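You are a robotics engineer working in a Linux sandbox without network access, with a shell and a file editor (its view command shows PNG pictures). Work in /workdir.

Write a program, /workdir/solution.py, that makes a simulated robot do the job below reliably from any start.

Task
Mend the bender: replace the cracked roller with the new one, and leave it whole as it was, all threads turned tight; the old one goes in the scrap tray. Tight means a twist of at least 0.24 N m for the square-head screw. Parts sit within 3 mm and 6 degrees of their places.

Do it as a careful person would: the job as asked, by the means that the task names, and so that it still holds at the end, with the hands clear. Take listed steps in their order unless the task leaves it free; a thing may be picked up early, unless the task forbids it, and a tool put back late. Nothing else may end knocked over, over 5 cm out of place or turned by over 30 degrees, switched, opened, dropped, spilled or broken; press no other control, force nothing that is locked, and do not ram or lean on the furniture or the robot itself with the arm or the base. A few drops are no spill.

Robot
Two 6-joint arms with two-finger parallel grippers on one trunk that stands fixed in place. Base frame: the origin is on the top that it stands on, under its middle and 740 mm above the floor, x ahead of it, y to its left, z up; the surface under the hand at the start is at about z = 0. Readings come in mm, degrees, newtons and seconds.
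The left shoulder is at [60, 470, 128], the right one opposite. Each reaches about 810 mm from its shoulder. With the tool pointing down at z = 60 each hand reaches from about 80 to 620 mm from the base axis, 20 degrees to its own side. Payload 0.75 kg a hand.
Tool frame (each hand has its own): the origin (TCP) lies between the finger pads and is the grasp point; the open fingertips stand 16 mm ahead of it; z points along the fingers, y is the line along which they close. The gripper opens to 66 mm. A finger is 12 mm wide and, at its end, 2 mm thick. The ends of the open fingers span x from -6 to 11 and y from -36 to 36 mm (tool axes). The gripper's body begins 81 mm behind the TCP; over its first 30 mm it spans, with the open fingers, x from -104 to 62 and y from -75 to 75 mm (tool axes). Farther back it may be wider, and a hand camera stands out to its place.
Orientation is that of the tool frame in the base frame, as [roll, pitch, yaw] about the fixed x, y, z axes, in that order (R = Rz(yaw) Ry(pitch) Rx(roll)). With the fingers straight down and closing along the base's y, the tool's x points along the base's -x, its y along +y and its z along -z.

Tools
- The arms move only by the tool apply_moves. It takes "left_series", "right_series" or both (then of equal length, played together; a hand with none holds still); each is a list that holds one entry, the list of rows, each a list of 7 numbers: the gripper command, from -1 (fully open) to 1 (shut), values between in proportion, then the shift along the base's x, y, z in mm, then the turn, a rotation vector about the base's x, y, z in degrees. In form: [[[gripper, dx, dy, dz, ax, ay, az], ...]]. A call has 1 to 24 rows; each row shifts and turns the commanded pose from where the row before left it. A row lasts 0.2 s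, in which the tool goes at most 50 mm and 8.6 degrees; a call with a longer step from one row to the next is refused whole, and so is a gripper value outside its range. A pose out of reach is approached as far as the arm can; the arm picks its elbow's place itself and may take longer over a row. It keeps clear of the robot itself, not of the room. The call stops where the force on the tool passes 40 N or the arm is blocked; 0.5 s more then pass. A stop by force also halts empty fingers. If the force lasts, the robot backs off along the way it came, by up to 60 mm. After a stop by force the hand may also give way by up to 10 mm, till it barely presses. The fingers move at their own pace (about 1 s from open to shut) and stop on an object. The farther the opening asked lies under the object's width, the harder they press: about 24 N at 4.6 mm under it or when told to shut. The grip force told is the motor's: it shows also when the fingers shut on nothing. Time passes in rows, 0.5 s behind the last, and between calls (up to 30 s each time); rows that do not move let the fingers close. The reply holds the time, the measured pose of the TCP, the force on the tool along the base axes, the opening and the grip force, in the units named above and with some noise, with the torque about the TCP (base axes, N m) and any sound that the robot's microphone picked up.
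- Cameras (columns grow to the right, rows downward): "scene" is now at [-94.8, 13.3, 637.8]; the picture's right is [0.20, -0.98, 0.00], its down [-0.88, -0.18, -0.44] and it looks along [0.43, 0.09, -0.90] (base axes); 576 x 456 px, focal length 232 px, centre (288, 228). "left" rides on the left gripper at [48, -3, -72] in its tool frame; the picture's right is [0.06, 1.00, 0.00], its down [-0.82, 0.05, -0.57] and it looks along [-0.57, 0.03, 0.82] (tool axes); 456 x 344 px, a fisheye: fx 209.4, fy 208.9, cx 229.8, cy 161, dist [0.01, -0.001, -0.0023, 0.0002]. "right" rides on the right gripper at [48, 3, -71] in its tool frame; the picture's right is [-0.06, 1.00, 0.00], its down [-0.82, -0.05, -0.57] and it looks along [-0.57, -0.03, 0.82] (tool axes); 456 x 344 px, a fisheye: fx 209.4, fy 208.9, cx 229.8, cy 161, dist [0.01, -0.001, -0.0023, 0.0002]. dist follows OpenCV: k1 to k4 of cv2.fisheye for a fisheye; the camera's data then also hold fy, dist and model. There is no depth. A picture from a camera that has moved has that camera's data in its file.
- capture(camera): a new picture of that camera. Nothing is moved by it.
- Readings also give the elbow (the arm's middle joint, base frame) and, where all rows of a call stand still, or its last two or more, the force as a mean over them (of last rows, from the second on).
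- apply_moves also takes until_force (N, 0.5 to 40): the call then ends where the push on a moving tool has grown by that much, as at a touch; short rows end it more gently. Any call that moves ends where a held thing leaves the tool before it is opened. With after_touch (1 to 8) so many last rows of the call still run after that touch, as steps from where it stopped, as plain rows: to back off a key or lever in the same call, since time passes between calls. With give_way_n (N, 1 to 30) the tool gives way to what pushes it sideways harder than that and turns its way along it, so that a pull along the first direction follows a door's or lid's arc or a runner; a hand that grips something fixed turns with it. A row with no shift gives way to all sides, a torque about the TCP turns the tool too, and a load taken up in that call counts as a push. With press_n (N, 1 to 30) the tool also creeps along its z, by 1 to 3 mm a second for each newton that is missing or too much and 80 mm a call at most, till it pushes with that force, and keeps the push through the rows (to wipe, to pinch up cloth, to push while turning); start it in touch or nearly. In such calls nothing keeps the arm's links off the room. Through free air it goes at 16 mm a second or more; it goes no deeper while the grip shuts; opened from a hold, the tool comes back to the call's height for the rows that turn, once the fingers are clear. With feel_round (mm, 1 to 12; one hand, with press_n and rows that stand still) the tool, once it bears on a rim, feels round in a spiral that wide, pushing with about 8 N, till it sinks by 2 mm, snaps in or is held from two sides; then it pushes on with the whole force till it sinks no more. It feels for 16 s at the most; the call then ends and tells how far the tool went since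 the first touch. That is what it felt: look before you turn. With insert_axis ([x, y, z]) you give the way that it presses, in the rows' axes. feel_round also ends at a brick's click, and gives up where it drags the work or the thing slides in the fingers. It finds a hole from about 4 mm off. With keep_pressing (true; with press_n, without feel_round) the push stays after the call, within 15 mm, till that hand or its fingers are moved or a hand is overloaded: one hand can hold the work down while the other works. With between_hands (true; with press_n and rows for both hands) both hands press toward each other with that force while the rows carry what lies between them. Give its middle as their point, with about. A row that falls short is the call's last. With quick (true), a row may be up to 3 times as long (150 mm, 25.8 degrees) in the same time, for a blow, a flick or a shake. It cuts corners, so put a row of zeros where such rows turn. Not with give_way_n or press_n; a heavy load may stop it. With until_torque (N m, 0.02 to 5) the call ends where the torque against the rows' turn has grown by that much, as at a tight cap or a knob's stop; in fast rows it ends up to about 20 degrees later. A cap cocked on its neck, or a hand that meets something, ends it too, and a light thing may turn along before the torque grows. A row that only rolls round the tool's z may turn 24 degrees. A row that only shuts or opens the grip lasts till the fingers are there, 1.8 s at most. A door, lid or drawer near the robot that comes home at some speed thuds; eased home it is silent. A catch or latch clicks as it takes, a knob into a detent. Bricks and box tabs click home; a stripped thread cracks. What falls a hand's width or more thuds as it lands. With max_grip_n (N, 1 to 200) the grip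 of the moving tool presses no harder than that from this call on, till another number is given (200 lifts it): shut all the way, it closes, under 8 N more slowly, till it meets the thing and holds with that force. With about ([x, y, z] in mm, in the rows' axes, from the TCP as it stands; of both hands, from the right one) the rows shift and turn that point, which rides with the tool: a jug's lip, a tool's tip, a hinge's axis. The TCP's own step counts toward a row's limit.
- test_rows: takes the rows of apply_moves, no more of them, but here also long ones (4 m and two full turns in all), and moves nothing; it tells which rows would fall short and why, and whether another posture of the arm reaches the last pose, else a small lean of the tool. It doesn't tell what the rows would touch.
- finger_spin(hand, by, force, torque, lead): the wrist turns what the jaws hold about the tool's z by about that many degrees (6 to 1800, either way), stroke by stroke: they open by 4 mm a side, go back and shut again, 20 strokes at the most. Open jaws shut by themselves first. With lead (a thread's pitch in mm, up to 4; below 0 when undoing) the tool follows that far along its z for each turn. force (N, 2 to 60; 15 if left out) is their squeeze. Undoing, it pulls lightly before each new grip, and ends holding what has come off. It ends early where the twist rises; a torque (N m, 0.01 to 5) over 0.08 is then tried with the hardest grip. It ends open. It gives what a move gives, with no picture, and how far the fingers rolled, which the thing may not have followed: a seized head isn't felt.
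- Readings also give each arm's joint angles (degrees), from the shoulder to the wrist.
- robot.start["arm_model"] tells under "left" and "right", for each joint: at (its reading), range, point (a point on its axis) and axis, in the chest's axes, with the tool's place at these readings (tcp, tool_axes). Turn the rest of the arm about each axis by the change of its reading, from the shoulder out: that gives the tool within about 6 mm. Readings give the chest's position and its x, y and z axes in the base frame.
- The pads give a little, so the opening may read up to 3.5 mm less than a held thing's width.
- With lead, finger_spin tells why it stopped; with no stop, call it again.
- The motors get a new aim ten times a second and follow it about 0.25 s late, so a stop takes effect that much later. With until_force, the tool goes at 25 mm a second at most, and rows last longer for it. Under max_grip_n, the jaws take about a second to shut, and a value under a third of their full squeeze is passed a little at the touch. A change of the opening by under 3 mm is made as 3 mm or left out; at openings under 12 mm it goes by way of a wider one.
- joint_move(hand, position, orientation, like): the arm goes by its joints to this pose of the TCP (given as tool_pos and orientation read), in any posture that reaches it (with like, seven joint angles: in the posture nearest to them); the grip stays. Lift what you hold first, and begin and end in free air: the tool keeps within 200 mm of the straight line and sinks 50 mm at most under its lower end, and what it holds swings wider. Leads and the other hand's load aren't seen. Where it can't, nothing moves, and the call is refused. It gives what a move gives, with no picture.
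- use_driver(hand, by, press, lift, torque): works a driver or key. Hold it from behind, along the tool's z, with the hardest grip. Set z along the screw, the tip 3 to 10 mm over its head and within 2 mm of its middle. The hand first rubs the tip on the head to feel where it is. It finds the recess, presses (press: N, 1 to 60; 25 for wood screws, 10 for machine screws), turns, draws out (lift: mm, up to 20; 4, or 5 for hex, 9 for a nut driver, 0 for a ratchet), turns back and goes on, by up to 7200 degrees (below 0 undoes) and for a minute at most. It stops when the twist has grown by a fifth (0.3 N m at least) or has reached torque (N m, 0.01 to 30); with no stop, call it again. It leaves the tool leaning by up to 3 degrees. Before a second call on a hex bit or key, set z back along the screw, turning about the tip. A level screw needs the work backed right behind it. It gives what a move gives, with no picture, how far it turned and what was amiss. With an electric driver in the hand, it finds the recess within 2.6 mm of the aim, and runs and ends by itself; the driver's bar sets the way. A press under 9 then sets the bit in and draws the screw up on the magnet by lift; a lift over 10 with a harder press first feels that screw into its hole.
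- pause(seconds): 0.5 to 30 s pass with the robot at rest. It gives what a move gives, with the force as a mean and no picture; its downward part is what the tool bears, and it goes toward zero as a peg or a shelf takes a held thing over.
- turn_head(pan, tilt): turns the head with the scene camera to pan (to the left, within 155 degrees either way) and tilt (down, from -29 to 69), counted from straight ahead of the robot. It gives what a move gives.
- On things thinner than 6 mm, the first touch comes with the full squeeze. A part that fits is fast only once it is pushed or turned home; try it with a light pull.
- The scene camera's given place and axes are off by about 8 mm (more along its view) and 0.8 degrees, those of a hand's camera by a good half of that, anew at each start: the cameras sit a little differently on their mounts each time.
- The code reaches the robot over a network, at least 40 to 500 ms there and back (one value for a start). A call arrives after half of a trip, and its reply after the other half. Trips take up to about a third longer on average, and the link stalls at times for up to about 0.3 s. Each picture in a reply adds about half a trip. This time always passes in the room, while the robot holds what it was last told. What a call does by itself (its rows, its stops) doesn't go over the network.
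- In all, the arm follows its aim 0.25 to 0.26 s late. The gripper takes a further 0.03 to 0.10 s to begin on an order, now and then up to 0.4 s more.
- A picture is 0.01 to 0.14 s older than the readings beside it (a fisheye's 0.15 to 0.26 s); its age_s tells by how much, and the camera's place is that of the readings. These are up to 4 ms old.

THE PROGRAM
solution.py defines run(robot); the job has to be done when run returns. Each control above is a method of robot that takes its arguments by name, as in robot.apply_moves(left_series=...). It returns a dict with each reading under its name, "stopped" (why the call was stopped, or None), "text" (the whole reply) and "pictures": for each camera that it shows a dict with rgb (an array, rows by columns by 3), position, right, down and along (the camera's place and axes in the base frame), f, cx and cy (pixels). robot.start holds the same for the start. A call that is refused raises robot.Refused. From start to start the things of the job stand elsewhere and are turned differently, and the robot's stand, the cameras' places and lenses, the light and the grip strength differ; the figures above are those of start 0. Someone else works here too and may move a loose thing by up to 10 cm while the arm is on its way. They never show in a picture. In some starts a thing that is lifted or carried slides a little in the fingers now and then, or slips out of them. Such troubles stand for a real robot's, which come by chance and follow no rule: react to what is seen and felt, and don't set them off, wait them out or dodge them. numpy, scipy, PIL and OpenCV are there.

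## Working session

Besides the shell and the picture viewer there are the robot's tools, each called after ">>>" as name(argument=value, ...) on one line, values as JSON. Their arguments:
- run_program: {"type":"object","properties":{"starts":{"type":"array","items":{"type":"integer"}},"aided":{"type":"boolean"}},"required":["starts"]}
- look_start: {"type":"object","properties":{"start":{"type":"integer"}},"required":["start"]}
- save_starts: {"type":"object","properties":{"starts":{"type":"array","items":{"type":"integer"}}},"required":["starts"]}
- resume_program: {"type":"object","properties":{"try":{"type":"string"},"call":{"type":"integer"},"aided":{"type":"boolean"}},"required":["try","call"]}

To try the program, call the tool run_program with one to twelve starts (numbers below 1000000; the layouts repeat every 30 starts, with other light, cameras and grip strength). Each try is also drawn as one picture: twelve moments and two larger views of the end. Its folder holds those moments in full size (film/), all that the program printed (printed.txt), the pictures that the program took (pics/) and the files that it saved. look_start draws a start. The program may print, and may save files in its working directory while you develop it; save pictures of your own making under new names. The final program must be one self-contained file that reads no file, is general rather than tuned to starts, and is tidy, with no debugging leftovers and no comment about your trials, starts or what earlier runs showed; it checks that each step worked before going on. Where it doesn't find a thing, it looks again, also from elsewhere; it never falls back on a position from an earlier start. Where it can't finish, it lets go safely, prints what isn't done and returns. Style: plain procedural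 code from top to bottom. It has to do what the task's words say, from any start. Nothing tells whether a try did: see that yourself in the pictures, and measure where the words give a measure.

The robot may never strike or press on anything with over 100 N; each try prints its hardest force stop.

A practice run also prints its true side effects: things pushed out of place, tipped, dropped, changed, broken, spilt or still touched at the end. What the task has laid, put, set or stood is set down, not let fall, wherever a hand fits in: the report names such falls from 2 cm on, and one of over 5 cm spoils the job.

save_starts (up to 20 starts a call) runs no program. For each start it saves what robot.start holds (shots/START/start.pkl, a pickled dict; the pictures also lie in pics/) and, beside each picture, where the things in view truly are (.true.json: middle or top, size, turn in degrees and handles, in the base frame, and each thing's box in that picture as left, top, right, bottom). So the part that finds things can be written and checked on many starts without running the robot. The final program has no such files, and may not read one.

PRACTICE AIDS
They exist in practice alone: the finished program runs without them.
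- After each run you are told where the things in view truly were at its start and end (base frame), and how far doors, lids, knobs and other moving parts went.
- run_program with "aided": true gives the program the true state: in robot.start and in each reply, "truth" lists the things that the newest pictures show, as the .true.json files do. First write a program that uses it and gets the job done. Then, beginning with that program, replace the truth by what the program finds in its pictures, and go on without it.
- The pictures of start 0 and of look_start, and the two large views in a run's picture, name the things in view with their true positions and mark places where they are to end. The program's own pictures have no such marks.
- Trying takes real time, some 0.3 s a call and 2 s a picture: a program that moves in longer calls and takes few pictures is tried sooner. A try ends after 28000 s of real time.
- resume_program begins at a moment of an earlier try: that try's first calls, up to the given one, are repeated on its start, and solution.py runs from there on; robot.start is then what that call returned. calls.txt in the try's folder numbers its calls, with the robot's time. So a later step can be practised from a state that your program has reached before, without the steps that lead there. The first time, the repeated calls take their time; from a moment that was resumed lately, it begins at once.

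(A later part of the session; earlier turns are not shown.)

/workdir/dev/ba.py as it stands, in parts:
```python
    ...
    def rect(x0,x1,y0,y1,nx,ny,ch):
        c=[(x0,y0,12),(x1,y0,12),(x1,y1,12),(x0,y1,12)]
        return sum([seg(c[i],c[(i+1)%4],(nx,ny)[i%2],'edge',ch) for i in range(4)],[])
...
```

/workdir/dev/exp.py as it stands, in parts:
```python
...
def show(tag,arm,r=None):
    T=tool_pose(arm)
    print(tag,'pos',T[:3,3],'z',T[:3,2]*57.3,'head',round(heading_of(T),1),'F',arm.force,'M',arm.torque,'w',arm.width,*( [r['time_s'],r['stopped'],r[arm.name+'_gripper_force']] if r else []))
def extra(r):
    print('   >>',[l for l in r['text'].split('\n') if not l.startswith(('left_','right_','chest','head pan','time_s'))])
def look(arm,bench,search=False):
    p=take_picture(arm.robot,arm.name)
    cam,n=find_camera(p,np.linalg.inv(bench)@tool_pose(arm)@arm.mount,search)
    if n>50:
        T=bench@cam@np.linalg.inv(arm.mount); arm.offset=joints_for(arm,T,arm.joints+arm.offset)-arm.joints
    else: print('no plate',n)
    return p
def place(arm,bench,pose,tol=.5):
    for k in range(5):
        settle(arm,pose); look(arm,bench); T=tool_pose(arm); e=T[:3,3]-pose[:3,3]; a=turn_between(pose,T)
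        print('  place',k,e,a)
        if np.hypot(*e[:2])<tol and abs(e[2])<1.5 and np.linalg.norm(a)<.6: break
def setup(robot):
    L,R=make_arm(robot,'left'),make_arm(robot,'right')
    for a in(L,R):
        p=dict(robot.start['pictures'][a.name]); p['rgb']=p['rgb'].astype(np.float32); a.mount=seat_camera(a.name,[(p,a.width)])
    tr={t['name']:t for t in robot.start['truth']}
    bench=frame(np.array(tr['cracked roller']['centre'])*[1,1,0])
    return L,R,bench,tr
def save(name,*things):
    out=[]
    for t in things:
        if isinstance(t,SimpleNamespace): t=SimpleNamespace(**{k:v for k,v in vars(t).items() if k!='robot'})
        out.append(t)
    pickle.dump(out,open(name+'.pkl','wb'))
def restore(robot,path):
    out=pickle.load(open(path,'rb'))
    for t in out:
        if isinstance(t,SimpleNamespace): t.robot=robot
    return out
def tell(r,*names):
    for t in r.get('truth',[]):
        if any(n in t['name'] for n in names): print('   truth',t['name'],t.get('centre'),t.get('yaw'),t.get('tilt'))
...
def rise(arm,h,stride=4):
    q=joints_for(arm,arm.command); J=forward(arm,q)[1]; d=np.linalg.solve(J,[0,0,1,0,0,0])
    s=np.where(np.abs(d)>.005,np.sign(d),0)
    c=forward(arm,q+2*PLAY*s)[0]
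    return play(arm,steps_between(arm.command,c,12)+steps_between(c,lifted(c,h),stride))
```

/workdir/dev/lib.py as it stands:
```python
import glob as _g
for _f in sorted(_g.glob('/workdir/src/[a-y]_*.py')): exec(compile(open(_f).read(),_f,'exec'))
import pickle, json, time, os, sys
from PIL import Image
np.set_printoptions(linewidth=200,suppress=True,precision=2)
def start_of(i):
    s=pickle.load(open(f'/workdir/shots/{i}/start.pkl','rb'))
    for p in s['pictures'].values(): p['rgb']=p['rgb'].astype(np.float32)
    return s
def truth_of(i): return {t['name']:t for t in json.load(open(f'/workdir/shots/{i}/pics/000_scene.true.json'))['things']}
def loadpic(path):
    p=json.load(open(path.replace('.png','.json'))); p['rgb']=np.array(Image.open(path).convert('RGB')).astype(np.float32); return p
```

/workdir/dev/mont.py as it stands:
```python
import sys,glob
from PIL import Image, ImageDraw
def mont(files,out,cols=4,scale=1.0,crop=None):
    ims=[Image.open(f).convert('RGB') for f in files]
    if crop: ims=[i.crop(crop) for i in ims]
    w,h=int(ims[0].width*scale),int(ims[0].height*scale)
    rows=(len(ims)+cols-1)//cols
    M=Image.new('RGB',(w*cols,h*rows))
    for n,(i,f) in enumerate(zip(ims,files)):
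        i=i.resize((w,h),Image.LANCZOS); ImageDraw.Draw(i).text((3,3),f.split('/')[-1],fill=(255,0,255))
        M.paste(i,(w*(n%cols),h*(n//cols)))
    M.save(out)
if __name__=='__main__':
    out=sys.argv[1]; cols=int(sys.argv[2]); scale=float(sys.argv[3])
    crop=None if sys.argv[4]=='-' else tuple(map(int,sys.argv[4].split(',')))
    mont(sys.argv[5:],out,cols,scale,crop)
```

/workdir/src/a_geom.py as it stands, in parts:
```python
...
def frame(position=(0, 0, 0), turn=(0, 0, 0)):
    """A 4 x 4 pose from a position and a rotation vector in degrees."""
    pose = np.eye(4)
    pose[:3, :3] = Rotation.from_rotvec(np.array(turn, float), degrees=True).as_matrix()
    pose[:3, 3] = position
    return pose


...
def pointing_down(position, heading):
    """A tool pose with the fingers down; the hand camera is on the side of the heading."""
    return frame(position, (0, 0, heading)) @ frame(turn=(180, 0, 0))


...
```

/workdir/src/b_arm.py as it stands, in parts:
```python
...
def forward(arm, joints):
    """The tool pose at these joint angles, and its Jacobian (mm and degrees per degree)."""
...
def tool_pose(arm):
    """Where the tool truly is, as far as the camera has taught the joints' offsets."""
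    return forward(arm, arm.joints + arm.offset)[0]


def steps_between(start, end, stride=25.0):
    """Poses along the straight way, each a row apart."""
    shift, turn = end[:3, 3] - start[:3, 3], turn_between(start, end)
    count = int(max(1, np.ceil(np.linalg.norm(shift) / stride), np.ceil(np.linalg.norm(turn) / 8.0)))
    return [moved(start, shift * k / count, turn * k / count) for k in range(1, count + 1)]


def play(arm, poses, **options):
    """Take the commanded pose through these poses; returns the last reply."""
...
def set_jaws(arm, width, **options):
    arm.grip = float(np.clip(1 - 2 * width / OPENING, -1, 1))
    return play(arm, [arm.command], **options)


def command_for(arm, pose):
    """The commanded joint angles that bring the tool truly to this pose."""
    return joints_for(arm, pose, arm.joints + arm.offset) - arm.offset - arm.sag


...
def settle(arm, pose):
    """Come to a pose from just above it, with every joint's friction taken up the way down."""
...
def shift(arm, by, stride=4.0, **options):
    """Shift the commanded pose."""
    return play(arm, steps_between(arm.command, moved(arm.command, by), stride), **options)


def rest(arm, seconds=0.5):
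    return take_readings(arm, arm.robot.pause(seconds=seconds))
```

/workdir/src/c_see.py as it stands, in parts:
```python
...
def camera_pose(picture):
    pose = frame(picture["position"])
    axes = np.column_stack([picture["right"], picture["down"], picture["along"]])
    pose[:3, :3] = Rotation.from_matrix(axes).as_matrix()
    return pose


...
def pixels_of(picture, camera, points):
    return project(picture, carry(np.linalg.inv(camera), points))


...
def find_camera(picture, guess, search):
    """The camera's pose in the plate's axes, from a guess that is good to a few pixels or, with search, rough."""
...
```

>>> resume_program(try="runs/013_start9", call=126, aided=true)

```text
start 9: the program ran to its end; ended at 192 s after 54 calls; force stops 0; side effects: bender lever is still touched; picture: runs/015_start9/film.png
truly, at the start (base frame, mm): new roller middle [135.0, -165.0, 11.0], turned 180.0 degrees; bending lever middle [305.0, -50.0, 32.0], turned -90.0 degrees; cover disc middle [305.0, 45.0, 51.0], turned -90.0 degrees; square-head screw middle [305.0, 45.0, 55.0], turned -90.0 degrees; cracked roller middle [305.0, 45.0, 23.0], turned -90.0 degrees; bender scrap top [306.0, 317.0, 4.0], turned -82.0 degrees; box key middle [290.0, -339.0, 63.0], turned -79.0 degrees; scrap tray middle [306.0, 317.0, 18.0], turned -82.0 degrees; leaflet middle [608.0, -157.0, 133.0], turned -102.0 degrees; key stand middle [290.0, -339.0, 14.0], turned -79.0 degrees
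truly, at the end (base frame, mm): new roller middle [135.0, -165.0, 11.0], turned 180.0 degrees; bending lever middle [306.0, -46.0, 68.0], turned -90.0 degrees; cover disc middle [195.0, 88.0, 4.0], turned 59.0 degrees; square-head screw middle [195.0, 88.0, 15.0], turned 75.0 degrees; cracked roller middle [305.0, 45.0, 23.0], turned -90.0 degrees; bender scrap top [306.0, 317.0, 4.0], turned -82.0 degrees; scrap tray middle [306.0, 317.0, 18.0], turned -82.0 degrees; box key middle [290.0, -339.0, 63.0], turned -79.0 degrees; leaflet middle [608.0, -157.0, 133.0], turned -102.0 degrees; key stand middle [290.0, -339.0, 14.0], turned -79.0 degrees
03 -0.04] w 36.9 132.9 None 33.5
above pos [193.41  87.3   41.35] z [ -0.14  -0.25 -57.3 ] head 89.6 F [ 1.6 -0.6  1.2] M [ 0.07  0.   -0.01] w 36.9
set pos [192.58  86.65  15.35] z [ -0.33  -0.39 -57.3 ] head 89.2 F [ 0.2 -1.1  5.6] M [ 0.19 -0.06 -0.03] w 36.9
reach [ 60.92  30.77  64.1   -0.02  85.16 -29.13] [ 60.91  30.74  64.16   0.02  85.06 150.86]
R pos [304.72 -36.86 135.58] z [ -1.76   1.45 -57.25] head -89.4 F [-3.45 -6.46 -1.79] M [ 0.1  -0.04  0.02] w 66.1
  place 0 [ 0.24 -4.73  5.94] [0.22 1.32 0.25]
  place 1 [-0.74 -0.05 -1.59] [ 0.19 -0.01  0.  ]
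  place 2 [1.12 1.21 0.86] [-0.02  0.3  -0.35]
  place 3 [-0.12  0.3   0.15] [ 0.08 -0.2   0.29]
down pos [304.07 -30.54  50.93] z [  0.12  -0.02 -57.3 ] head -89.7 F [0.35 0.51 2.42] M [-0.14  0.08  0.  ] w 50.2 180.8 None 0.0
grip pos [304.36 -30.86  49.94] z [  0.21   0.07 -57.3 ] head -90.1 F [-0.27 -1.79  2.71] M [ 0.13 -0.15  0.04] w 21.7 181.9 None 33.3
up pos [305.47 -30.68  55.9 ] z [  0.01  -0.32 -57.3 ] head -89.7 F [-2.5 -7.  -8. ] M [ 0.12 -0.08  0.05] w 21.7
up pos [305.68 -30.34  58.88] z [ -0.09  -0.52 -57.3 ] head -89.6 F [ 0.1 -5.3 -8.6] M [0.05 0.01 0.  ] w 21.7 184.4 None 33.1
   truth bending lever [305.0, -50.0, 41.0] -90.0 1
up pos [305.41 -28.42  62.39] z [ -0.09  -0.21 -57.3 ] head -89.5 F [-0.1 -0.3 -7.1] M [ 0.12 -0.08  0.  ] w 21.7 185.4 None 32.5
   truth bending lever [305.0, -48.0, 45.0] -90.0 0
up pos [305.63 -27.49  66.18] z [ -0.09  -0.21 -57.3 ] head -89.4 F [ 0.3 -0.4 -7.4] M [ 0.18 -0.12  0.02] w 21.7 186.4 None 33.3
   truth bending lever [305.0, -47.0, 49.0] -90.0 0
up pos [305.43 -27.45  69.05] z [ -0.2   -0.41 -57.3 ] head -89.4 F [ 0.3  0.2 -7.9] M [ 0.23 -0.11  0.  ] w 21.7 187.5 None 33.3
   truth bending lever [305.0, -47.0, 52.0] -90.0 1
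up pos [305.64 -27.32  73.13] z [ -0.2   -0.51 -57.3 ] head -89.3 F [-0.3  0.3 -7.5] M [ 0.2  -0.09  0.01] w 21.7 188.5 None 32.9
   truth bending lever [305.0, -47.0, 56.0] -90.0 1
up pos [305.44 -27.7   76.5 ] z [ -0.3   -0.71 -57.29] head -89.3 F [ 0.3  0.6 -7.7] M [ 0.23 -0.1   0.01] w 21.7 189.6 None 32.7
   truth bending lever [305.0, -47.0, 59.0] -90.0 1
up pos [305.96 -26.55  80.99] z [ -0.3   -0.7  -57.29] head -89.3 F [ 1.1  0.6 -8. ] M [ 0.24 -0.1   0.02] w 21.7 190.6 None 32.6
   truth bending lever [306.0, -46.0, 64.0] -90.0 1
up pos [305.98 -26.21  85.68] z [ -0.41  -0.7  -57.29] head -89.3 F [ 0.4  1.5 -7.8] M [ 0.23 -0.11 -0.01] w 21.7 191.6 None 32.8
   truth bending lever [306.0, -46.0, 68.0] -90.0 1
```

```bash
cd /workdir && cat runs/015_start9/printed.txt | head -16; ls runs/015_start9/pics/*.png | xargs -n1 basename | tr '\n' ' '; tail -25 runs/015_start9/calls.txt | tr '\n' ';'
```

```text
up pos [303.11  45.18 117.27] z [ -1.3    2.5  -57.23] head 90.6 F [-0.58  1.06 -4.36] M [-0.12 -0.03 -0.04] w 36.9 132.9 None 33.5
above pos [193.41  87.3   41.35] z [ -0.14  -0.25 -57.3 ] head 89.6 F [ 1.6 -0.6  1.2] M [ 0.07  0.   -0.01] w 36.9
set pos [192.58  86.65  15.35] z [ -0.33  -0.39 -57.3 ] head 89.2 F [ 0.2 -1.1  5.6] M [ 0.19 -0.06 -0.03] w 36.9
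reach [ 60.92  30.77  64.1   -0.02  85.16 -29.13] [ 60.91  30.74  64.16   0.02  85.06 150.86]
R pos [304.72 -36.86 135.58] z [ -1.76   1.45 -57.25] head -89.4 F [-3.45 -6.46 -1.79] M [ 0.1  -0.04  0.02] w 66.1
  place 0 [ 0.24 -4.73  5.94] [0.22 1.32 0.25]
  place 1 [-0.74 -0.05 -1.59] [ 0.19 -0.01  0.  ]
  place 2 [1.12 1.21 0.86] [-0.02  0.3  -0.35]
  place 3 [-0.12  0.3   0.15] [ 0.08 -0.2   0.29]
down pos [304.07 -30.54  50.93] z [  0.12  -0.02 -57.3 ] head -89.7 F [0.35 0.51 2.42] M [-0.14  0.08  0.  ] w 50.2 180.8 None 0.0
grip pos [304.36 -30.86  49.94] z [  0.21   0.07 -57.3 ] head -90.1 F [-0.27 -1.79  2.71] M [ 0.13 -0.15  0.04] w 21.7 181.9 None 33.3
up pos [305.47 -30.68  55.9 ] z [  0.01  -0.32 -57.3 ] head -89.7 F [-2.5 -7.  -8. ] M [ 0.12 -0.08  0.05] w 21.7
up pos [305.68 -30.34  58.88] z [ -0.09  -0.52 -57.3 ] head -89.6 F [ 0.1 -5.3 -8.6] M [0.05 0.01 0.  ] w 21.7 184.4 None 33.1
   truth bending lever [305.0, -50.0, 41.0] -90.0 1
up pos [305.41 -28.42  62.39] z [ -0.09  -0.21 -57.3 ] head -89.5 F [-0.1 -0.3 -7.1] M [ 0.12 -0.08  0.  ] w 21.7 185.4 None 32.5
   truth bending lever [305.0, -48.0, 45.0] -90.0 0
153_left.png 156_left.png 165_left.png 168_left.png 172_left.png 178_right.png 181_right.png 183_right.png 186_right.png 188_right.png 192_right.png 196_right.png 198_right.png 200_right.png 202_right.png 204_right.png 206_right.png 208_right.png 210_right.png 156 174.8 s apply_moves;157 174.8 s capture;158 177.5 s apply_moves;159 177.5 s capture;160 179.8 s apply_moves;161 180.8 s pause;162 181.9 s apply_moves;163 182.0 s capture;164 183.4 s apply_moves;165 184.4 s apply_moves;166 184.4 s capture;167 185.4 s apply_moves;168 185.4 s capture;169 186.4 s apply_moves;170 186.5 s capture;171 187.5 s apply_moves;172 187.5 s capture;173 188.5 s apply_moves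;174 188.6 s capture;175 189.6 s apply_moves;176 189.6 s capture;177 190.6 s apply_moves;178 190.6 s capture;179 191.6 s apply_moves;180 191.7 s capture;
```

```bash
cd /workdir && python dev/mont.py pics/m.png 3 1.0 - runs/015_start9/pics/{168_left,172_left,188_right,192_right,202_right,210_right}.png
```

```text
(no output)
```

View /workdir/pics/m.png

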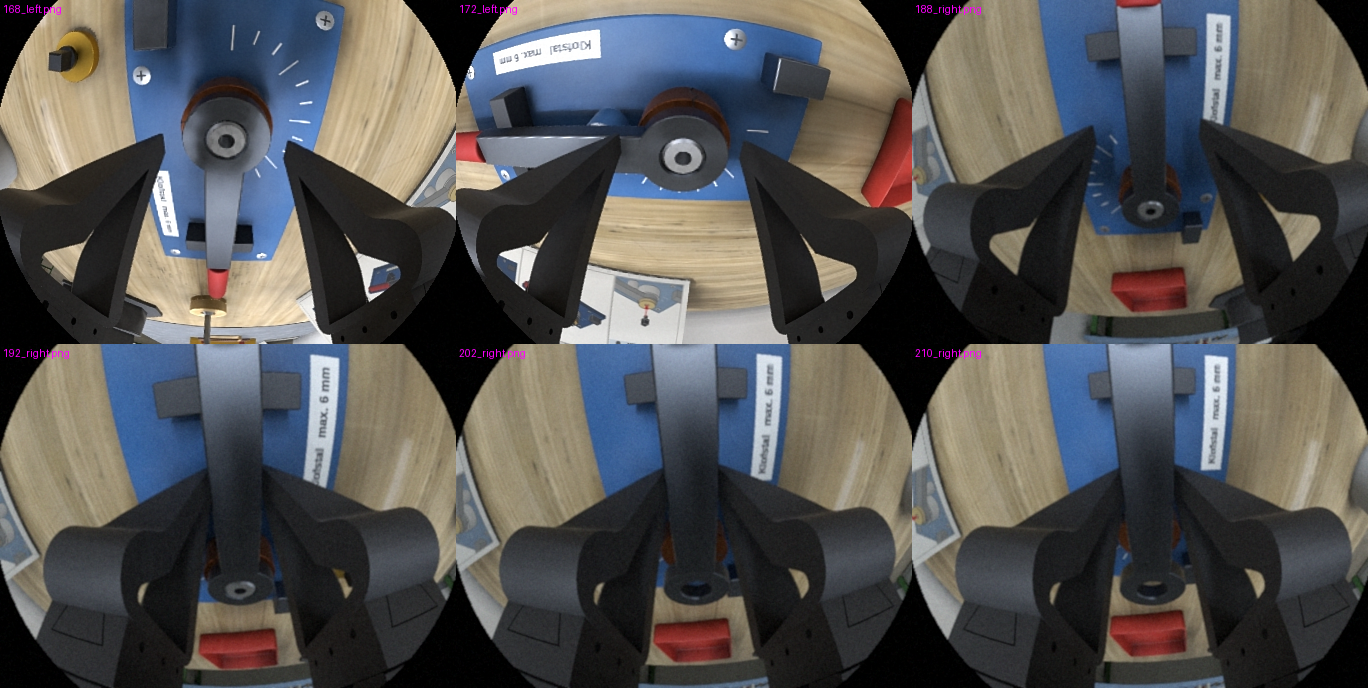

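```bash
cd /workdir && cat > solution.py <<'EOF'
exec(open('/workdir/dev/exp.py').read())
def run(robot):
    L,R,bench=restore(robot,'/workdir/runs/015_start9/st2.pkl'); P=bench[:3,3]
    shift(R,(-120,-130,0),15); show('aside',R,rest(R)); tell(robot.capture(camera='right'),'lever')
    robot.capture(camera='scene')
    for h,z in ((180,120),(180,70),(90,70)):
        go(L,pointing_down(P+[0,0,z],h)); rest(L,1); look(L,bench)
    set_jaws(L,66)
    place(L,bench,pointing_down(P+[0,0,70],90)@frame((-2.5,0,0)),1.0)
    shift(L,(0,0,-38)); show('down',L,rest(L)); robot.capture(camera='left')
    r=set_jaws(L,0); show('grip',L,r); robot.capture(camera='left')
    rise(L,2); show('up',L)
    for k in range(5):
        r=shift(L,(0,0,10)); show('up',L,r); tell(robot.capture(camera='left'),'cracked')
        if r['stopped']: extra(r); break
    save('st',L,R,bench)
    T=np.array([306,317,0])
    go(L,pointing_down(T+[0,0,90],90)); rest(L); robot.capture(camera='left')
    settle(L,pointing_down(T+[0,0,40],90)); z=tool_pose(L)[2,3]; shift(L,(0,0,20-z)); show('set',L)
    set_jaws(L,66); rise(L,80); tell(robot.capture(camera='left'),'cracked')
    for h,z,d in ((90,120,0),(90,70,0),(90,70,60),(180,70,0),(180,50,40)):
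        go(L,pointing_down(P+[0,0,z],h)@frame((d,0,0))); rest(L,1); look(L,bench)
    save('st2',L,R,bench)
EOF
```

```text
(no output)
```

>>> resume_program(try="runs/015_start9", call=179, aided=true)

```text
start 9: the program ran to its end; ended at 262 s after 59 calls; force stops 1, the hardest at 46 N; side effects: bender lever is still touched; picture: runs/016_start9/film.png
truly, at the start (base frame, mm): new roller middle [135.0, -165.0, 11.0], turned 180.0 degrees; bending lever middle [305.0, -50.0, 32.0], turned -90.0 degrees; cover disc middle [305.0, 45.0, 51.0], turned -90.0 degrees; square-head screw middle [305.0, 45.0, 55.0], turned -90.0 degrees; cracked roller middle [305.0, 45.0, 23.0], turned -90.0 degrees; bender scrap top [306.0, 317.0, 4.0], turned -82.0 degrees; box key middle [290.0, -339.0, 63.0], turned -79.0 degrees; scrap tray middle [306.0, 317.0, 18.0], turned -82.0 degrees; leaflet middle [608.0, -157.0, 133.0], turned -102.0 degrees; key stand middle [290.0, -339.0, 14.0], turned -79.0 degrees
truly, at the end (base frame, mm): new roller middle [135.0, -165.0, 11.0], turned 180.0 degrees; bending lever middle [184.0, -177.0, 86.0], turned -90.0 degrees; cover disc middle [195.0, 88.0, 4.0], turned 59.0 degrees; square-head screw middle [195.0, 88.0, 15.0], turned 75.0 degrees; cracked roller middle [358.0, 8.0, 23.0], turned -168.0 degrees; bender scrap top [298.0, 318.0, 4.0], turned -84.0 degrees; box key middle [290.0, -339.0, 63.0], turned -79.0 degrees; key stand middle [290.0, -339.0, 14.0], turned -79.0 degrees; scrap tray middle [298.0, 318.0, 18.0], turned -84.0 degrees; leaflet middle [608.0, -157.0, 133.0], turned -102.0 degrees
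aside pos [ 185.2  -157.59  105.01] z [  0.41   0.39 -57.3 ] head -89.4 F [ 2.28  5.37 -5.03] M [-0.01  0.05 -0.03] w 21.7 195.6 None 33.2
   truth bending lever [186.0, -175.0, 87.0] -90.0 3
  place 0 [-1.06 -0.56 -1.5 ] [0.11 0.12 0.34]
  place 1 [ 0.88 -0.39 -2.03] [-0.    0.   -0.04]
  place 2 [0.25 0.2  0.88] [-0.02 -0.04 -0.16]
down pos [303.92  43.05  32.13] z [ -0.06   0.21 -57.3 ] head 89.4 F [ 0.85 -1.91  1.93] M [0.1  0.09 0.02] w 66.1 220.3 None 0.0
grip pos [304.22  43.26  31.12] z [ -0.15   0.32 -57.3 ] head 89.4 F [ 0.38 -0.48  6.84] M [ 0.33 -0.08 -0.02] w 49.8 222.0 None 32.9
up pos [305.01  42.7   36.31] z [ -0.28   0.63 -57.3 ] head 89.9 F [-3.3  6.  -7.7] M [-0.15 -0.08 -0.01] w 49.8
up pos [305.21  42.96  42.  ] z [ -0.44   0.86 -57.29] head 90.0 F [-0.8  2.3 -7.6] M [-0.12 -0.05  0.01] w 49.8 224.6 None 33.1
   truth cracked roller [305.0, 45.0, 34.0] -89.0 1
up pos [305.44  42.91  51.51] z [ -0.5    0.98 -57.29] head 90.2 F [-1.7  3.3 -6.6] M [-0.18 -0.07  0.01] w 49.8 225.9 None 32.4
   truth cracked roller [305.0, 45.0, 43.0] -89.0 1
up pos [305.55  42.84  59.93] z [ -0.55   1.2  -57.28] head 90.2 F [-1.2  4.3 -7.1] M [-0.07 -0.04  0.04] w 49.8 227.1 None 32.9
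   truth cracked roller [305.0, 44.0, 52.0] -89.0 1
up pos [306.84  39.    73.86] z [ -0.08   0.36 -57.3 ] head 90.5 F [ 0.5 -0.2 -5.7] M [-0.1  -0.06  0.01] w 49.8 228.4 None 32.5
   truth cracked roller [307.0, 40.0, 66.0] -89.0 0
up pos [306.64  38.74  84.46] z [ -0.15   0.49 -57.3 ] head 90.5 F [-1.   1.1 -6.8] M [-0.12 -0.07 -0.01] w 49.8 229.6 None 32.4
   truth cracked roller [307.0, 40.0, 76.0] -89.0 0
set pos [308.2  314.11  20.61] z [  1.3   -0.34 -57.28] head 89.2 F [ 1.5 -1.6  2.5] M [ 0.14  0.13 -0.01] w 0.0
   truth cracked roller [358.0, 8.0, 23.0] -168.0 180
```

```bash
cd /workdir && ls runs/016_start9/pics/*.png | xargs -n1 basename | tr '\n' ' '; tail -45 runs/016_start9/calls.txt | tr '\n' ';'
```

```text
214_right.png 215_scene.png 218_left.png 221_left.png 225_left.png 228_left.png 230_left.png 232_left.png 236_left.png 238_left.png 241_left.png 243_left.png 245_left.png 247_left.png 249_left.png 253_left.png 259_left.png 262_left.png 265_left.png 268_left.png 272_left.png 275_left.png 194 211.2 s apply_moves;195 211.3 s capture;196 213.9 s apply_moves;197 213.9 s capture;198 216.6 s apply_moves;199 216.6 s capture;200 219.2 s apply_moves;201 220.3 s pause;202 220.3 s capture;203 222.0 s apply_moves;204 222.1 s capture;205 223.5 s apply_moves;206 224.6 s apply_moves;207 224.7 s capture;208 225.9 s apply_moves;209 225.9 s capture;210 227.1 s apply_moves;211 227.2 s capture;212 228.4 s apply_moves;213 228.4 s capture;214 229.6 s apply_moves;215 229.6 s capture;216 231.5 s apply_moves;217 232.6 s pause;218 232.6 s capture;219 236.6 s apply_moves;220 238.6 s apply_moves;221 240.1 s apply_moves;222 245.1 s apply_moves;223 245.1 s capture;224 247.9 s apply_moves;225 249.5 s pause;226 249.5 s capture;227 250.6 s apply_moves;228 252.1 s pause;229 252.2 s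 capture;230 253.6 s apply_moves;231 255.2 s pause;232 255.2 s capture;233 258.1 s apply_moves;234 259.6 s pause;235 259.6 s capture;236 260.7 s apply_moves;237 262.2 s pause;238 262.3 s capture;
```

```bash
cd /workdir && python dev/mont.py pics/m.png 3 1.0 - runs/016_start9/pics/{221,236,238,249,253,259,262,265,275}_left.png
```

```text
(no output)
```

View /workdir/pics/m.png

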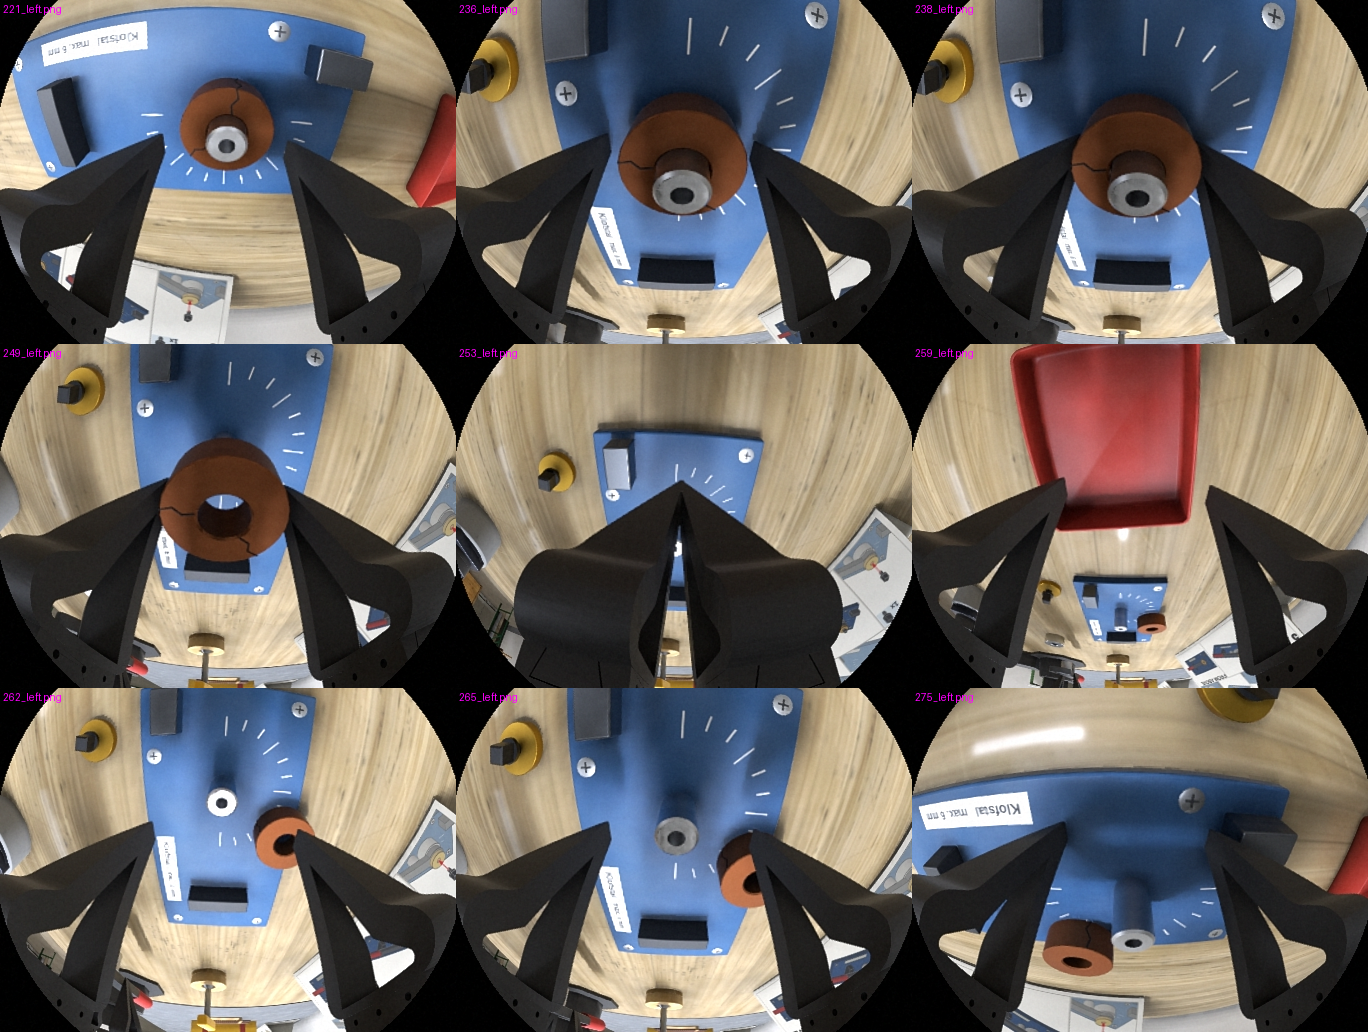

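```bash
cd /workdir
cat > dev/rect.py <<'EOF'
exec(open('/workdir/dev/lib.py').read())
from PIL import ImageDraw
def rectify(p,cam,z,centre=(0,0),half=30,ppm=8):
    g=(np.arange(2*half*ppm)+.5)/ppm-half
    X,Y=np.meshgrid(g,-g); pts=np.stack([X+centre[0],Y+centre[1],np.full_like(X,z)],-1)
    px=pixels_of(p,cam,pts).astype(np.float32)
    im=cv2.remap(p['rgb'],px[...,0],px[...,1],cv2.INTER_CUBIC)
    im=(255*(np.clip(im,0,255)/255)**.7).astype(np.uint8)
    I=Image.fromarray(im); d=ImageDraw.Draw(I)
    for k in range(-half,half+1,5 if half<50 else 10):
        c=(k+half)*ppm; d.line([(c,half*ppm-3),(c,half*ppm+3)],fill=(0,255,0)); d.line([(half*ppm-3,c),(half*ppm+3,c)],fill=(0,255,0))
    return I
def cam_of(path,P):
    p=loadpic(path); g=np.linalg.inv(frame(P))@camera_pose(p); cam,n=find_camera(p,g,True); return p,cam,n
def sheet(ims,cols,out):
    w,h=ims[0].size; M=Image.new('RGB',(w*cols,h*((len(ims)+cols-1)//cols)))
    for i,I in enumerate(ims): M.paste(I,(w*(i%cols),h*(i//cols)))
    M.save(out)
EOF
cat > /tmp/t.py <<'EOF'
exec(open('/workdir/dev/rect.py').read())
P=(305,45,0); ims=[]
for f,z in (('016_start9/pics/221',47),('016_start9/pics/236',47),('016_start9/pics/236',34),('015_start9/pics/168',46),('015_start9/pics/172',46),('016_start9/pics/265',47)):
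    p,cam,n=cam_of(f'/workdir/runs/{f}_left.png',P); print(f,n,cam[:3,3]); ims.append(rectify(p,cam,z,half=27))
sheet(ims,3,'/workdir/pics/m.png')
EOF
python /tmp/t.py
```

```text
016_start9/pics/221 168 [-52.97  -1.27 131.38]
016_start9/pics/236 135 [-1.79 49.11 97.82]
016_start9/pics/236 135 [-1.79 49.11 97.82]
015_start9/pics/168 163 [ -1.78  49.84 136.7 ]
015_start9/pics/172 135 [-56.64  -2.23 127.77]
016_start9/pics/265 158 [  0.39  49.1  126.94]
```

View /workdir/pics/m.png

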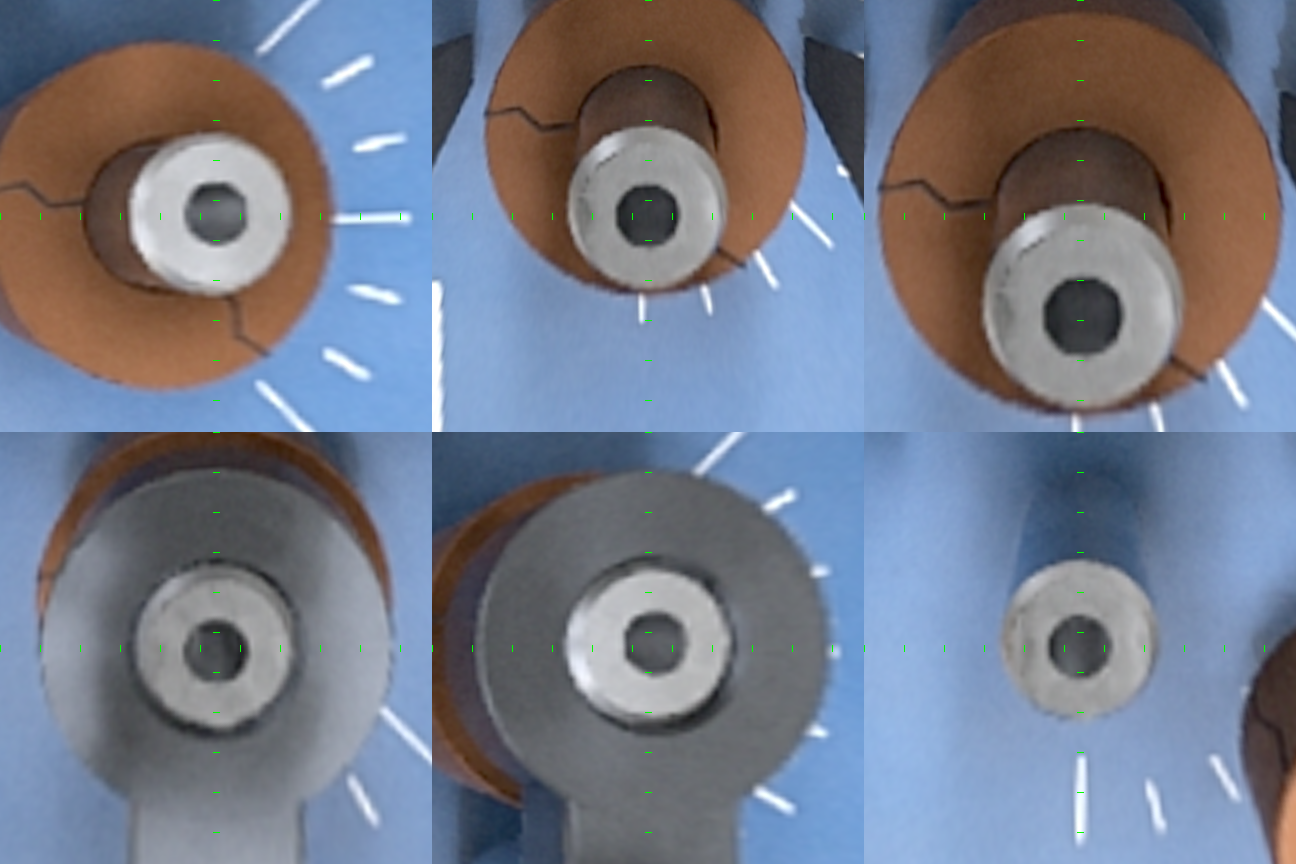

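```bash
cd /workdir
cat > solution.py <<'EOF'
exec(open('/workdir/dev/exp.py').read())
def run(robot):
    L,R,bench,tr=setup(robot); P=bench[:3,3]
    go(R,pointing_down((300,-300,220),180))
    G=pointing_down(P+[0,0,120],90); go(L,G); q0=command_for(L,G)
    d=np.linalg.solve(forward(L, q0)[1], [0, 0, -1, 0, 0, 0]); print('dq/dz',d.round(3))
    sense = np.where(d < -0.005, -1, 1)
    rng=np.random.default_rng(0)
    B=2*PLAY+1.2
    log=[]
    for trial in range(3):
        q=q0+rng.uniform(-1,1,6)
        play(L,steps_between(L.command,forward(L,q-sense*B)[0])+[forward(L,q-sense*B)[0]]*2)
        c=q-sense*.5
        print('trial')
        for k in range(22):
            play(L,[forward(L,c)[0]]); print(((c-L.joints)*sense).round(2)); log.append((c.copy(),L.joints.copy()))
            c=c+sense*(.1 if trial<2 else .04)
    np.save('log.npy',np.array(log))
EOF
```

```text
(no output)
```

>>> run_program(starts=[9,3], aided=true)

```text
start 9: the program ran to its end; ended at 61 s after 71 calls; force stops 0; side effects: none; picture: runs/017_start9/film.png
truly, at the start (base frame, mm): new roller middle [135.0, -165.0, 11.0], turned 180.0 degrees; bending lever middle [305.0, -50.0, 32.0], turned -90.0 degrees; cover disc middle [305.0, 45.0, 51.0], turned -90.0 degrees; square-head screw middle [305.0, 45.0, 55.0], turned -90.0 degrees; cracked roller middle [305.0, 45.0, 23.0], turned -90.0 degrees; bender scrap top [306.0, 317.0, 4.0], turned -82.0 degrees; box key middle [290.0, -339.0, 63.0], turned -79.0 degrees; scrap tray middle [306.0, 317.0, 18.0], turned -82.0 degrees; leaflet middle [608.0, -157.0, 133.0], turned -102.0 degrees; key stand middle [290.0, -339.0, 14.0], turned -79.0 degrees
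truly, at the end (base frame, mm): new roller middle [135.0, -165.0, 11.0], turned 180.0 degrees; bending lever middle [305.0, -50.0, 32.0], turned -90.0 degrees; cover disc middle [305.0, 45.0, 51.0], turned -90.0 degrees; square-head screw middle [305.0, 45.0, 55.0], turned -90.0 degrees; cracked roller middle [305.0, 45.0, 23.0], turned -90.0 degrees; bender scrap top [306.0, 317.0, 4.0], turned -82.0 degrees; box key middle [290.0, -339.0, 63.0], turned -79.0 degrees; key stand middle [290.0, -339.0, 14.0], turned -79.0 degrees; scrap tray middle [306.0, 317.0, 18.0], turned -82.0 degrees; leaflet middle [608.0, -157.0, 133.0], turned -102.0 degrees
0.95  0.76  0.7 ]
[ 0.55  0.6  -0.23 -0.85  0.41  0.54]
[ 0.58  0.64 -0.19 -1.28  0.47  0.53]
[ 0.64  0.68 -0.08 -1.22  0.65  0.7 ]
[ 0.46  0.61 -0.06 -1.12  0.51  0.61]
[ 0.41  0.31  0.02 -0.99  0.63  0.56]
[ 0.44  0.46 -0.03 -1.03  0.6   0.71]
[ 0.31  0.6  -0.08 -0.88  0.68  0.58]
[ 0.34  0.63 -0.17 -0.87  0.57  0.52]
[ 0.42  0.68 -0.19 -1.22  0.51  0.66]
[ 0.47  0.7  -0.1  -1.15  0.66  0.71]
[ 0.51  0.85 -0.85 -1.01  0.05  0.86]
[ 0.46  0.86 -0.74 -0.99  0.11  0.83]
[ 0.44  0.82 -0.68 -0.8   0.21  0.79]
[ 0.55  0.67 -0.58 -1.23  0.35  0.88]
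[ 0.49  0.76 -0.53 -1.18  0.31  0.93]
[ 0.55  0.84 -0.64 -1.08  0.17  0.99]
[ 0.46  0.37 -0.57 -0.92  0.41  0.39]
[ 0.51  0.45 -0.44 -0.99  0.62  0.47]
[ 0.45  0.56 -0.37 -0.9   0.47  0.51]
[ 0.44  0.34 -0.26 -0.84  0.61  0.51]
[ 0.44  0.41 -0.13 -0.74  0.72  0.51]
trial
[ 0.66  0.51 -0.06 -0.93  0.34  0.63]
[ 0.58  0.49 -0.11 -1.04  0.41  0.58]
[ 0.49  0.55 -0.34 -0.89  0.23  0.48]
[ 0.56  0.65 -0.42 -0.88  0.19  0.57]
[ 0.65  0.5  -0.39 -1.29  0.29  0.73]
[ 0.56  0.31 -0.22 -1.07  0.55  0.62]
[ 0.43  0.4  -0.11 -1.07  0.7   0.51]
[ 0.47  0.31  0.   -0.95  0.85  0.54]
[ 0.49  0.36  0.09 -0.9   0.8   0.67]
[ 0.43  0.5  -0.21 -0.72  0.47  0.61]
[ 0.49  0.53 -0.18 -1.08  0.46  0.65]
[ 0.54  0.4  -0.1  -1.05  0.6   0.81]
[ 0.54  0.44  0.05 -0.95  0.68  0.92]
[ 0.56  0.51 -0.01 -0.87  0.36  0.96]
[ 0.65  0.48 -0.18 -1.08  0.34  0.61]
[ 0.65  0.51 -0.2  -1.06  0.53  0.61]
[ 0.58  0.57 -0.22 -0.92  0.54  0.53]
[ 0.48  0.6  -0.33 -0.88  0.26  0.46]
[ 0.49  0.47 -0.18 -0.77  0.4   0.48]
[ 0.51  0.54 -0.1  -1.13  0.46  0.48]
[ 0.58  0.61 -0.09 -1.12  0.51  0.67]
[ 0.51  0.6  -0.31 -0.93  0.34  0.59]
trial
[ 0.52  0.63  0.36 -0.91  0.86  0.66]
[ 0.45  0.41  0.33 -0.94  0.85  0.5 ]
[ 0.45  0.43  0.31 -0.81  0.76  0.59]
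[ 0.56  0.42  0.36 -0.86  0.8   0.71]
[ 0.48  0.41  0.31 -0.82  0.7   0.53]
[ 0.43  0.48  0.13 -0.78  0.55  0.47]
[ 0.44  0.39  0.2  -1.27  0.58  0.55]
[ 0.46  0.38  0.09 -1.18  0.51  0.57]
[ 0.51  0.35  0.15 -1.14  0.5   0.62]
[ 0.56  0.4   0.08 -1.15  0.35  0.67]
[ 0.59  0.46  0.02 -1.11  0.31  0.71]
[ 0.52  0.38  0.09 -1.02  0.34  0.63]
[ 0.49  0.32  0.   -1.    0.52  0.6 ]
[ 0.39  0.25  0.09 -0.91  0.58  0.49]
[ 0.44  0.25  0.16 -0.96  0.66  0.55]
[ 0.47  0.31  0.12 -0.92  0.64  0.59]
[ 0.36  0.31  0.1  -0.83  0.66  0.47]
[ 0.4   0.22  0.26 -0.83  0.84  0.51]
[ 0.42  0.25  0.3  -0.79  0.86  0.53]
[ 0.47  0.18  0.27 -0.78  0.86  0.59]
[ 0.5   0.2   0.34 -0.74  0.91  0.62]
[ 0.44  0.24  0.33 -0.7   0.89  0.56]

start 3: the program ran to its end; ended at 79 s after 71 calls; force stops 0; side effects: none; picture: runs/017_start3/film.png
truly, at the start (base frame, mm): new roller middle [400.0, -41.0, 11.0], turned 175.0 degrees; bending lever middle [305.0, 0.0, 32.0], turned -90.0 degrees; cover disc middle [305.0, 95.0, 51.0], turned -90.0 degrees; square-head screw middle [305.0, 95.0, 55.0], turned -90.0 degrees; cracked roller middle [305.0, 95.0, 23.0], turned -90.0 degrees; bender scrap top [418.0, 273.0, 4.0], turned -63.0 degrees; scrap tray middle [418.0, 273.0, 18.0], turned -63.0 degrees; box key middle [346.0, -268.0, 63.0], turned -100.0 degrees; key stand middle [346.0, -268.0, 14.0], turned -100.0 degrees; leaflet middle [636.0, 24.0, 133.0], turned -85.0 degrees
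truly, at the end (base frame, mm): new roller middle [400.0, -41.0, 11.0], turned 175.0 degrees; bending lever middle [305.0, 0.0, 32.0], turned -90.0 degrees; cover disc middle [305.0, 95.0, 51.0], turned -90.0 degrees; square-head screw middle [305.0, 95.0, 55.0], turned -90.0 degrees; cracked roller middle [305.0, 95.0, 23.0], turned -90.0 degrees; bender scrap top [418.0, 273.0, 4.0], turned -63.0 degrees; box key middle [346.0, -268.0, 63.0], turned -100.0 degrees; key stand middle [346.0, -268.0, 14.0], turned -100.0 degrees; scrap tray middle [418.0, 273.0, 18.0], turned -63.0 degrees; leaflet middle [636.0, 24.0, 133.0], turned -85.0 degrees
0.44  0.7   0.38]
[ 0.42  0.59  0.07 -0.45  0.63  0.49]
[ 0.45  0.49  0.14 -0.72  0.49  0.49]
[ 0.46  0.39  0.21 -0.71  0.41  0.71]
[ 0.43  0.11  0.18 -0.86  0.54  0.64]
[ 0.42  0.2   0.21 -0.71  0.63  0.72]
[ 0.37  0.33  0.06 -0.6   0.52  0.67]
[ 0.32  0.39  0.06 -0.5   0.49  0.61]
[ 0.45  0.44 -0.01 -0.8   0.49  0.73]
[ 0.52  0.56 -0.25 -0.76  0.19  0.82]
[ 0.45  0.59 -0.31 -0.6   0.15  0.83]
[ 0.57  0.12 -0.23 -0.83  0.45  0.73]
[ 0.61  0.14 -0.08 -0.68  0.6   0.66]
[ 0.54  0.18  0.04 -0.58  0.67  0.59]
[ 0.55  0.27  0.14 -0.48  0.75  0.6 ]
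[ 0.59  0.3   0.1  -0.81  0.54  0.64]
[ 0.59  0.13  0.37 -0.74  0.68  0.65]
[ 0.46  0.23  0.28 -0.61  0.45  0.62]
[ 0.39  0.34 -0.18 -0.55  0.14  0.56]
[ 0.47  0.35 -0.08 -0.86  0.27  0.64]
[ 0.57  0.47 -0.12 -0.76  0.24  0.75]
[ 0.45  0.29 -0.01 -0.73  0.35  0.65]
trial
[ 0.72  0.26  0.26 -0.6   0.4   1.03]
[ 0.63  0.31 -0.04 -0.59  0.1   0.96]
[ 0.64  0.14 -0.   -0.8   0.31  0.64]
[ 0.64  0.18  0.15 -0.64  0.49  0.62]
[ 0.53  0.27  0.14 -0.55  0.47  0.52]
[ 0.43  0.38  0.07 -0.45  0.4   0.42]
[ 0.52  0.39  0.13 -0.75  0.51  0.5 ]
[ 0.5   0.28  0.05 -0.6   0.31  0.58]
[ 0.47  0.42 -0.34 -0.59  0.01  0.69]
[ 0.49  0.21 -0.3  -0.68  0.35  0.74]
[ 0.46  0.25 -0.14 -0.59  0.45  0.71]
[ 0.43  0.33 -0.2  -0.52  0.14  0.71]
[ 0.47  0.27 -0.1  -0.77  0.29  0.64]
[ 0.53  0.3  -0.14 -0.68  0.19  0.7 ]
[ 0.48  0.42 -0.32 -0.58  0.02  0.77]
[ 0.47  0.09 -0.24 -0.72  0.41  0.71]
[ 0.59  0.03 -0.04 -0.68  0.37  0.85]
[ 0.64  0.15  0.01 -0.61  0.22  0.92]
[ 0.52  0.25 -0.16 -0.52  0.04  0.91]
[ 0.62 -0.13 -0.09 -0.76  0.42  0.69]
[ 0.56  0.01 -0.03 -0.64  0.38  0.73]
[ 0.53  0.05  0.1  -0.51  0.3   0.7 ]
trial
[ 0.58  0.57 -0.31 -0.73  0.23  0.66]
[ 0.63  0.52 -0.42 -0.77  0.08  0.72]
[ 0.55  0.38 -0.29 -0.7   0.26  0.64]
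[ 0.53  0.31 -0.3  -0.6   0.22  0.61]
[ 0.55  0.34 -0.26 -0.56  0.25  0.63]
[ 0.47  0.36 -0.21 -0.58  0.2   0.56]
[ 0.5   0.4  -0.23 -0.54  0.18  0.59]
[ 0.4   0.37 -0.19 -0.5   0.15  0.49]
[ 0.45  0.31 -0.15 -0.49  0.23  0.54]
[ 0.49  0.21 -0.18 -0.76  0.14  0.65]
[ 0.52  0.18 -0.05 -0.66  0.27  0.67]
[ 0.51  0.21 -0.02 -0.62  0.3   0.56]
[ 0.58  0.2  -0.02 -0.67  0.3   0.64]
[ 0.51  0.23 -0.03 -0.63  0.29  0.58]
[ 0.5   0.21  0.06 -0.53  0.4   0.65]
[ 0.53  0.25  0.06 -0.49  0.4   0.68]
[ 0.46  0.27  0.07 -0.45  0.39  0.51]
[ 0.52  0.29  0.1  -0.47  0.32  0.59]
[ 0.5   0.31 -0.   -0.74  0.28  0.64]
[ 0.58  0.33  0.01 -0.79  0.33  0.73]
[ 0.58  0.25  0.02 -0.69  0.3   0.73]
[ 0.53  0.23  0.05 -0.68  0.4   0.68]
```

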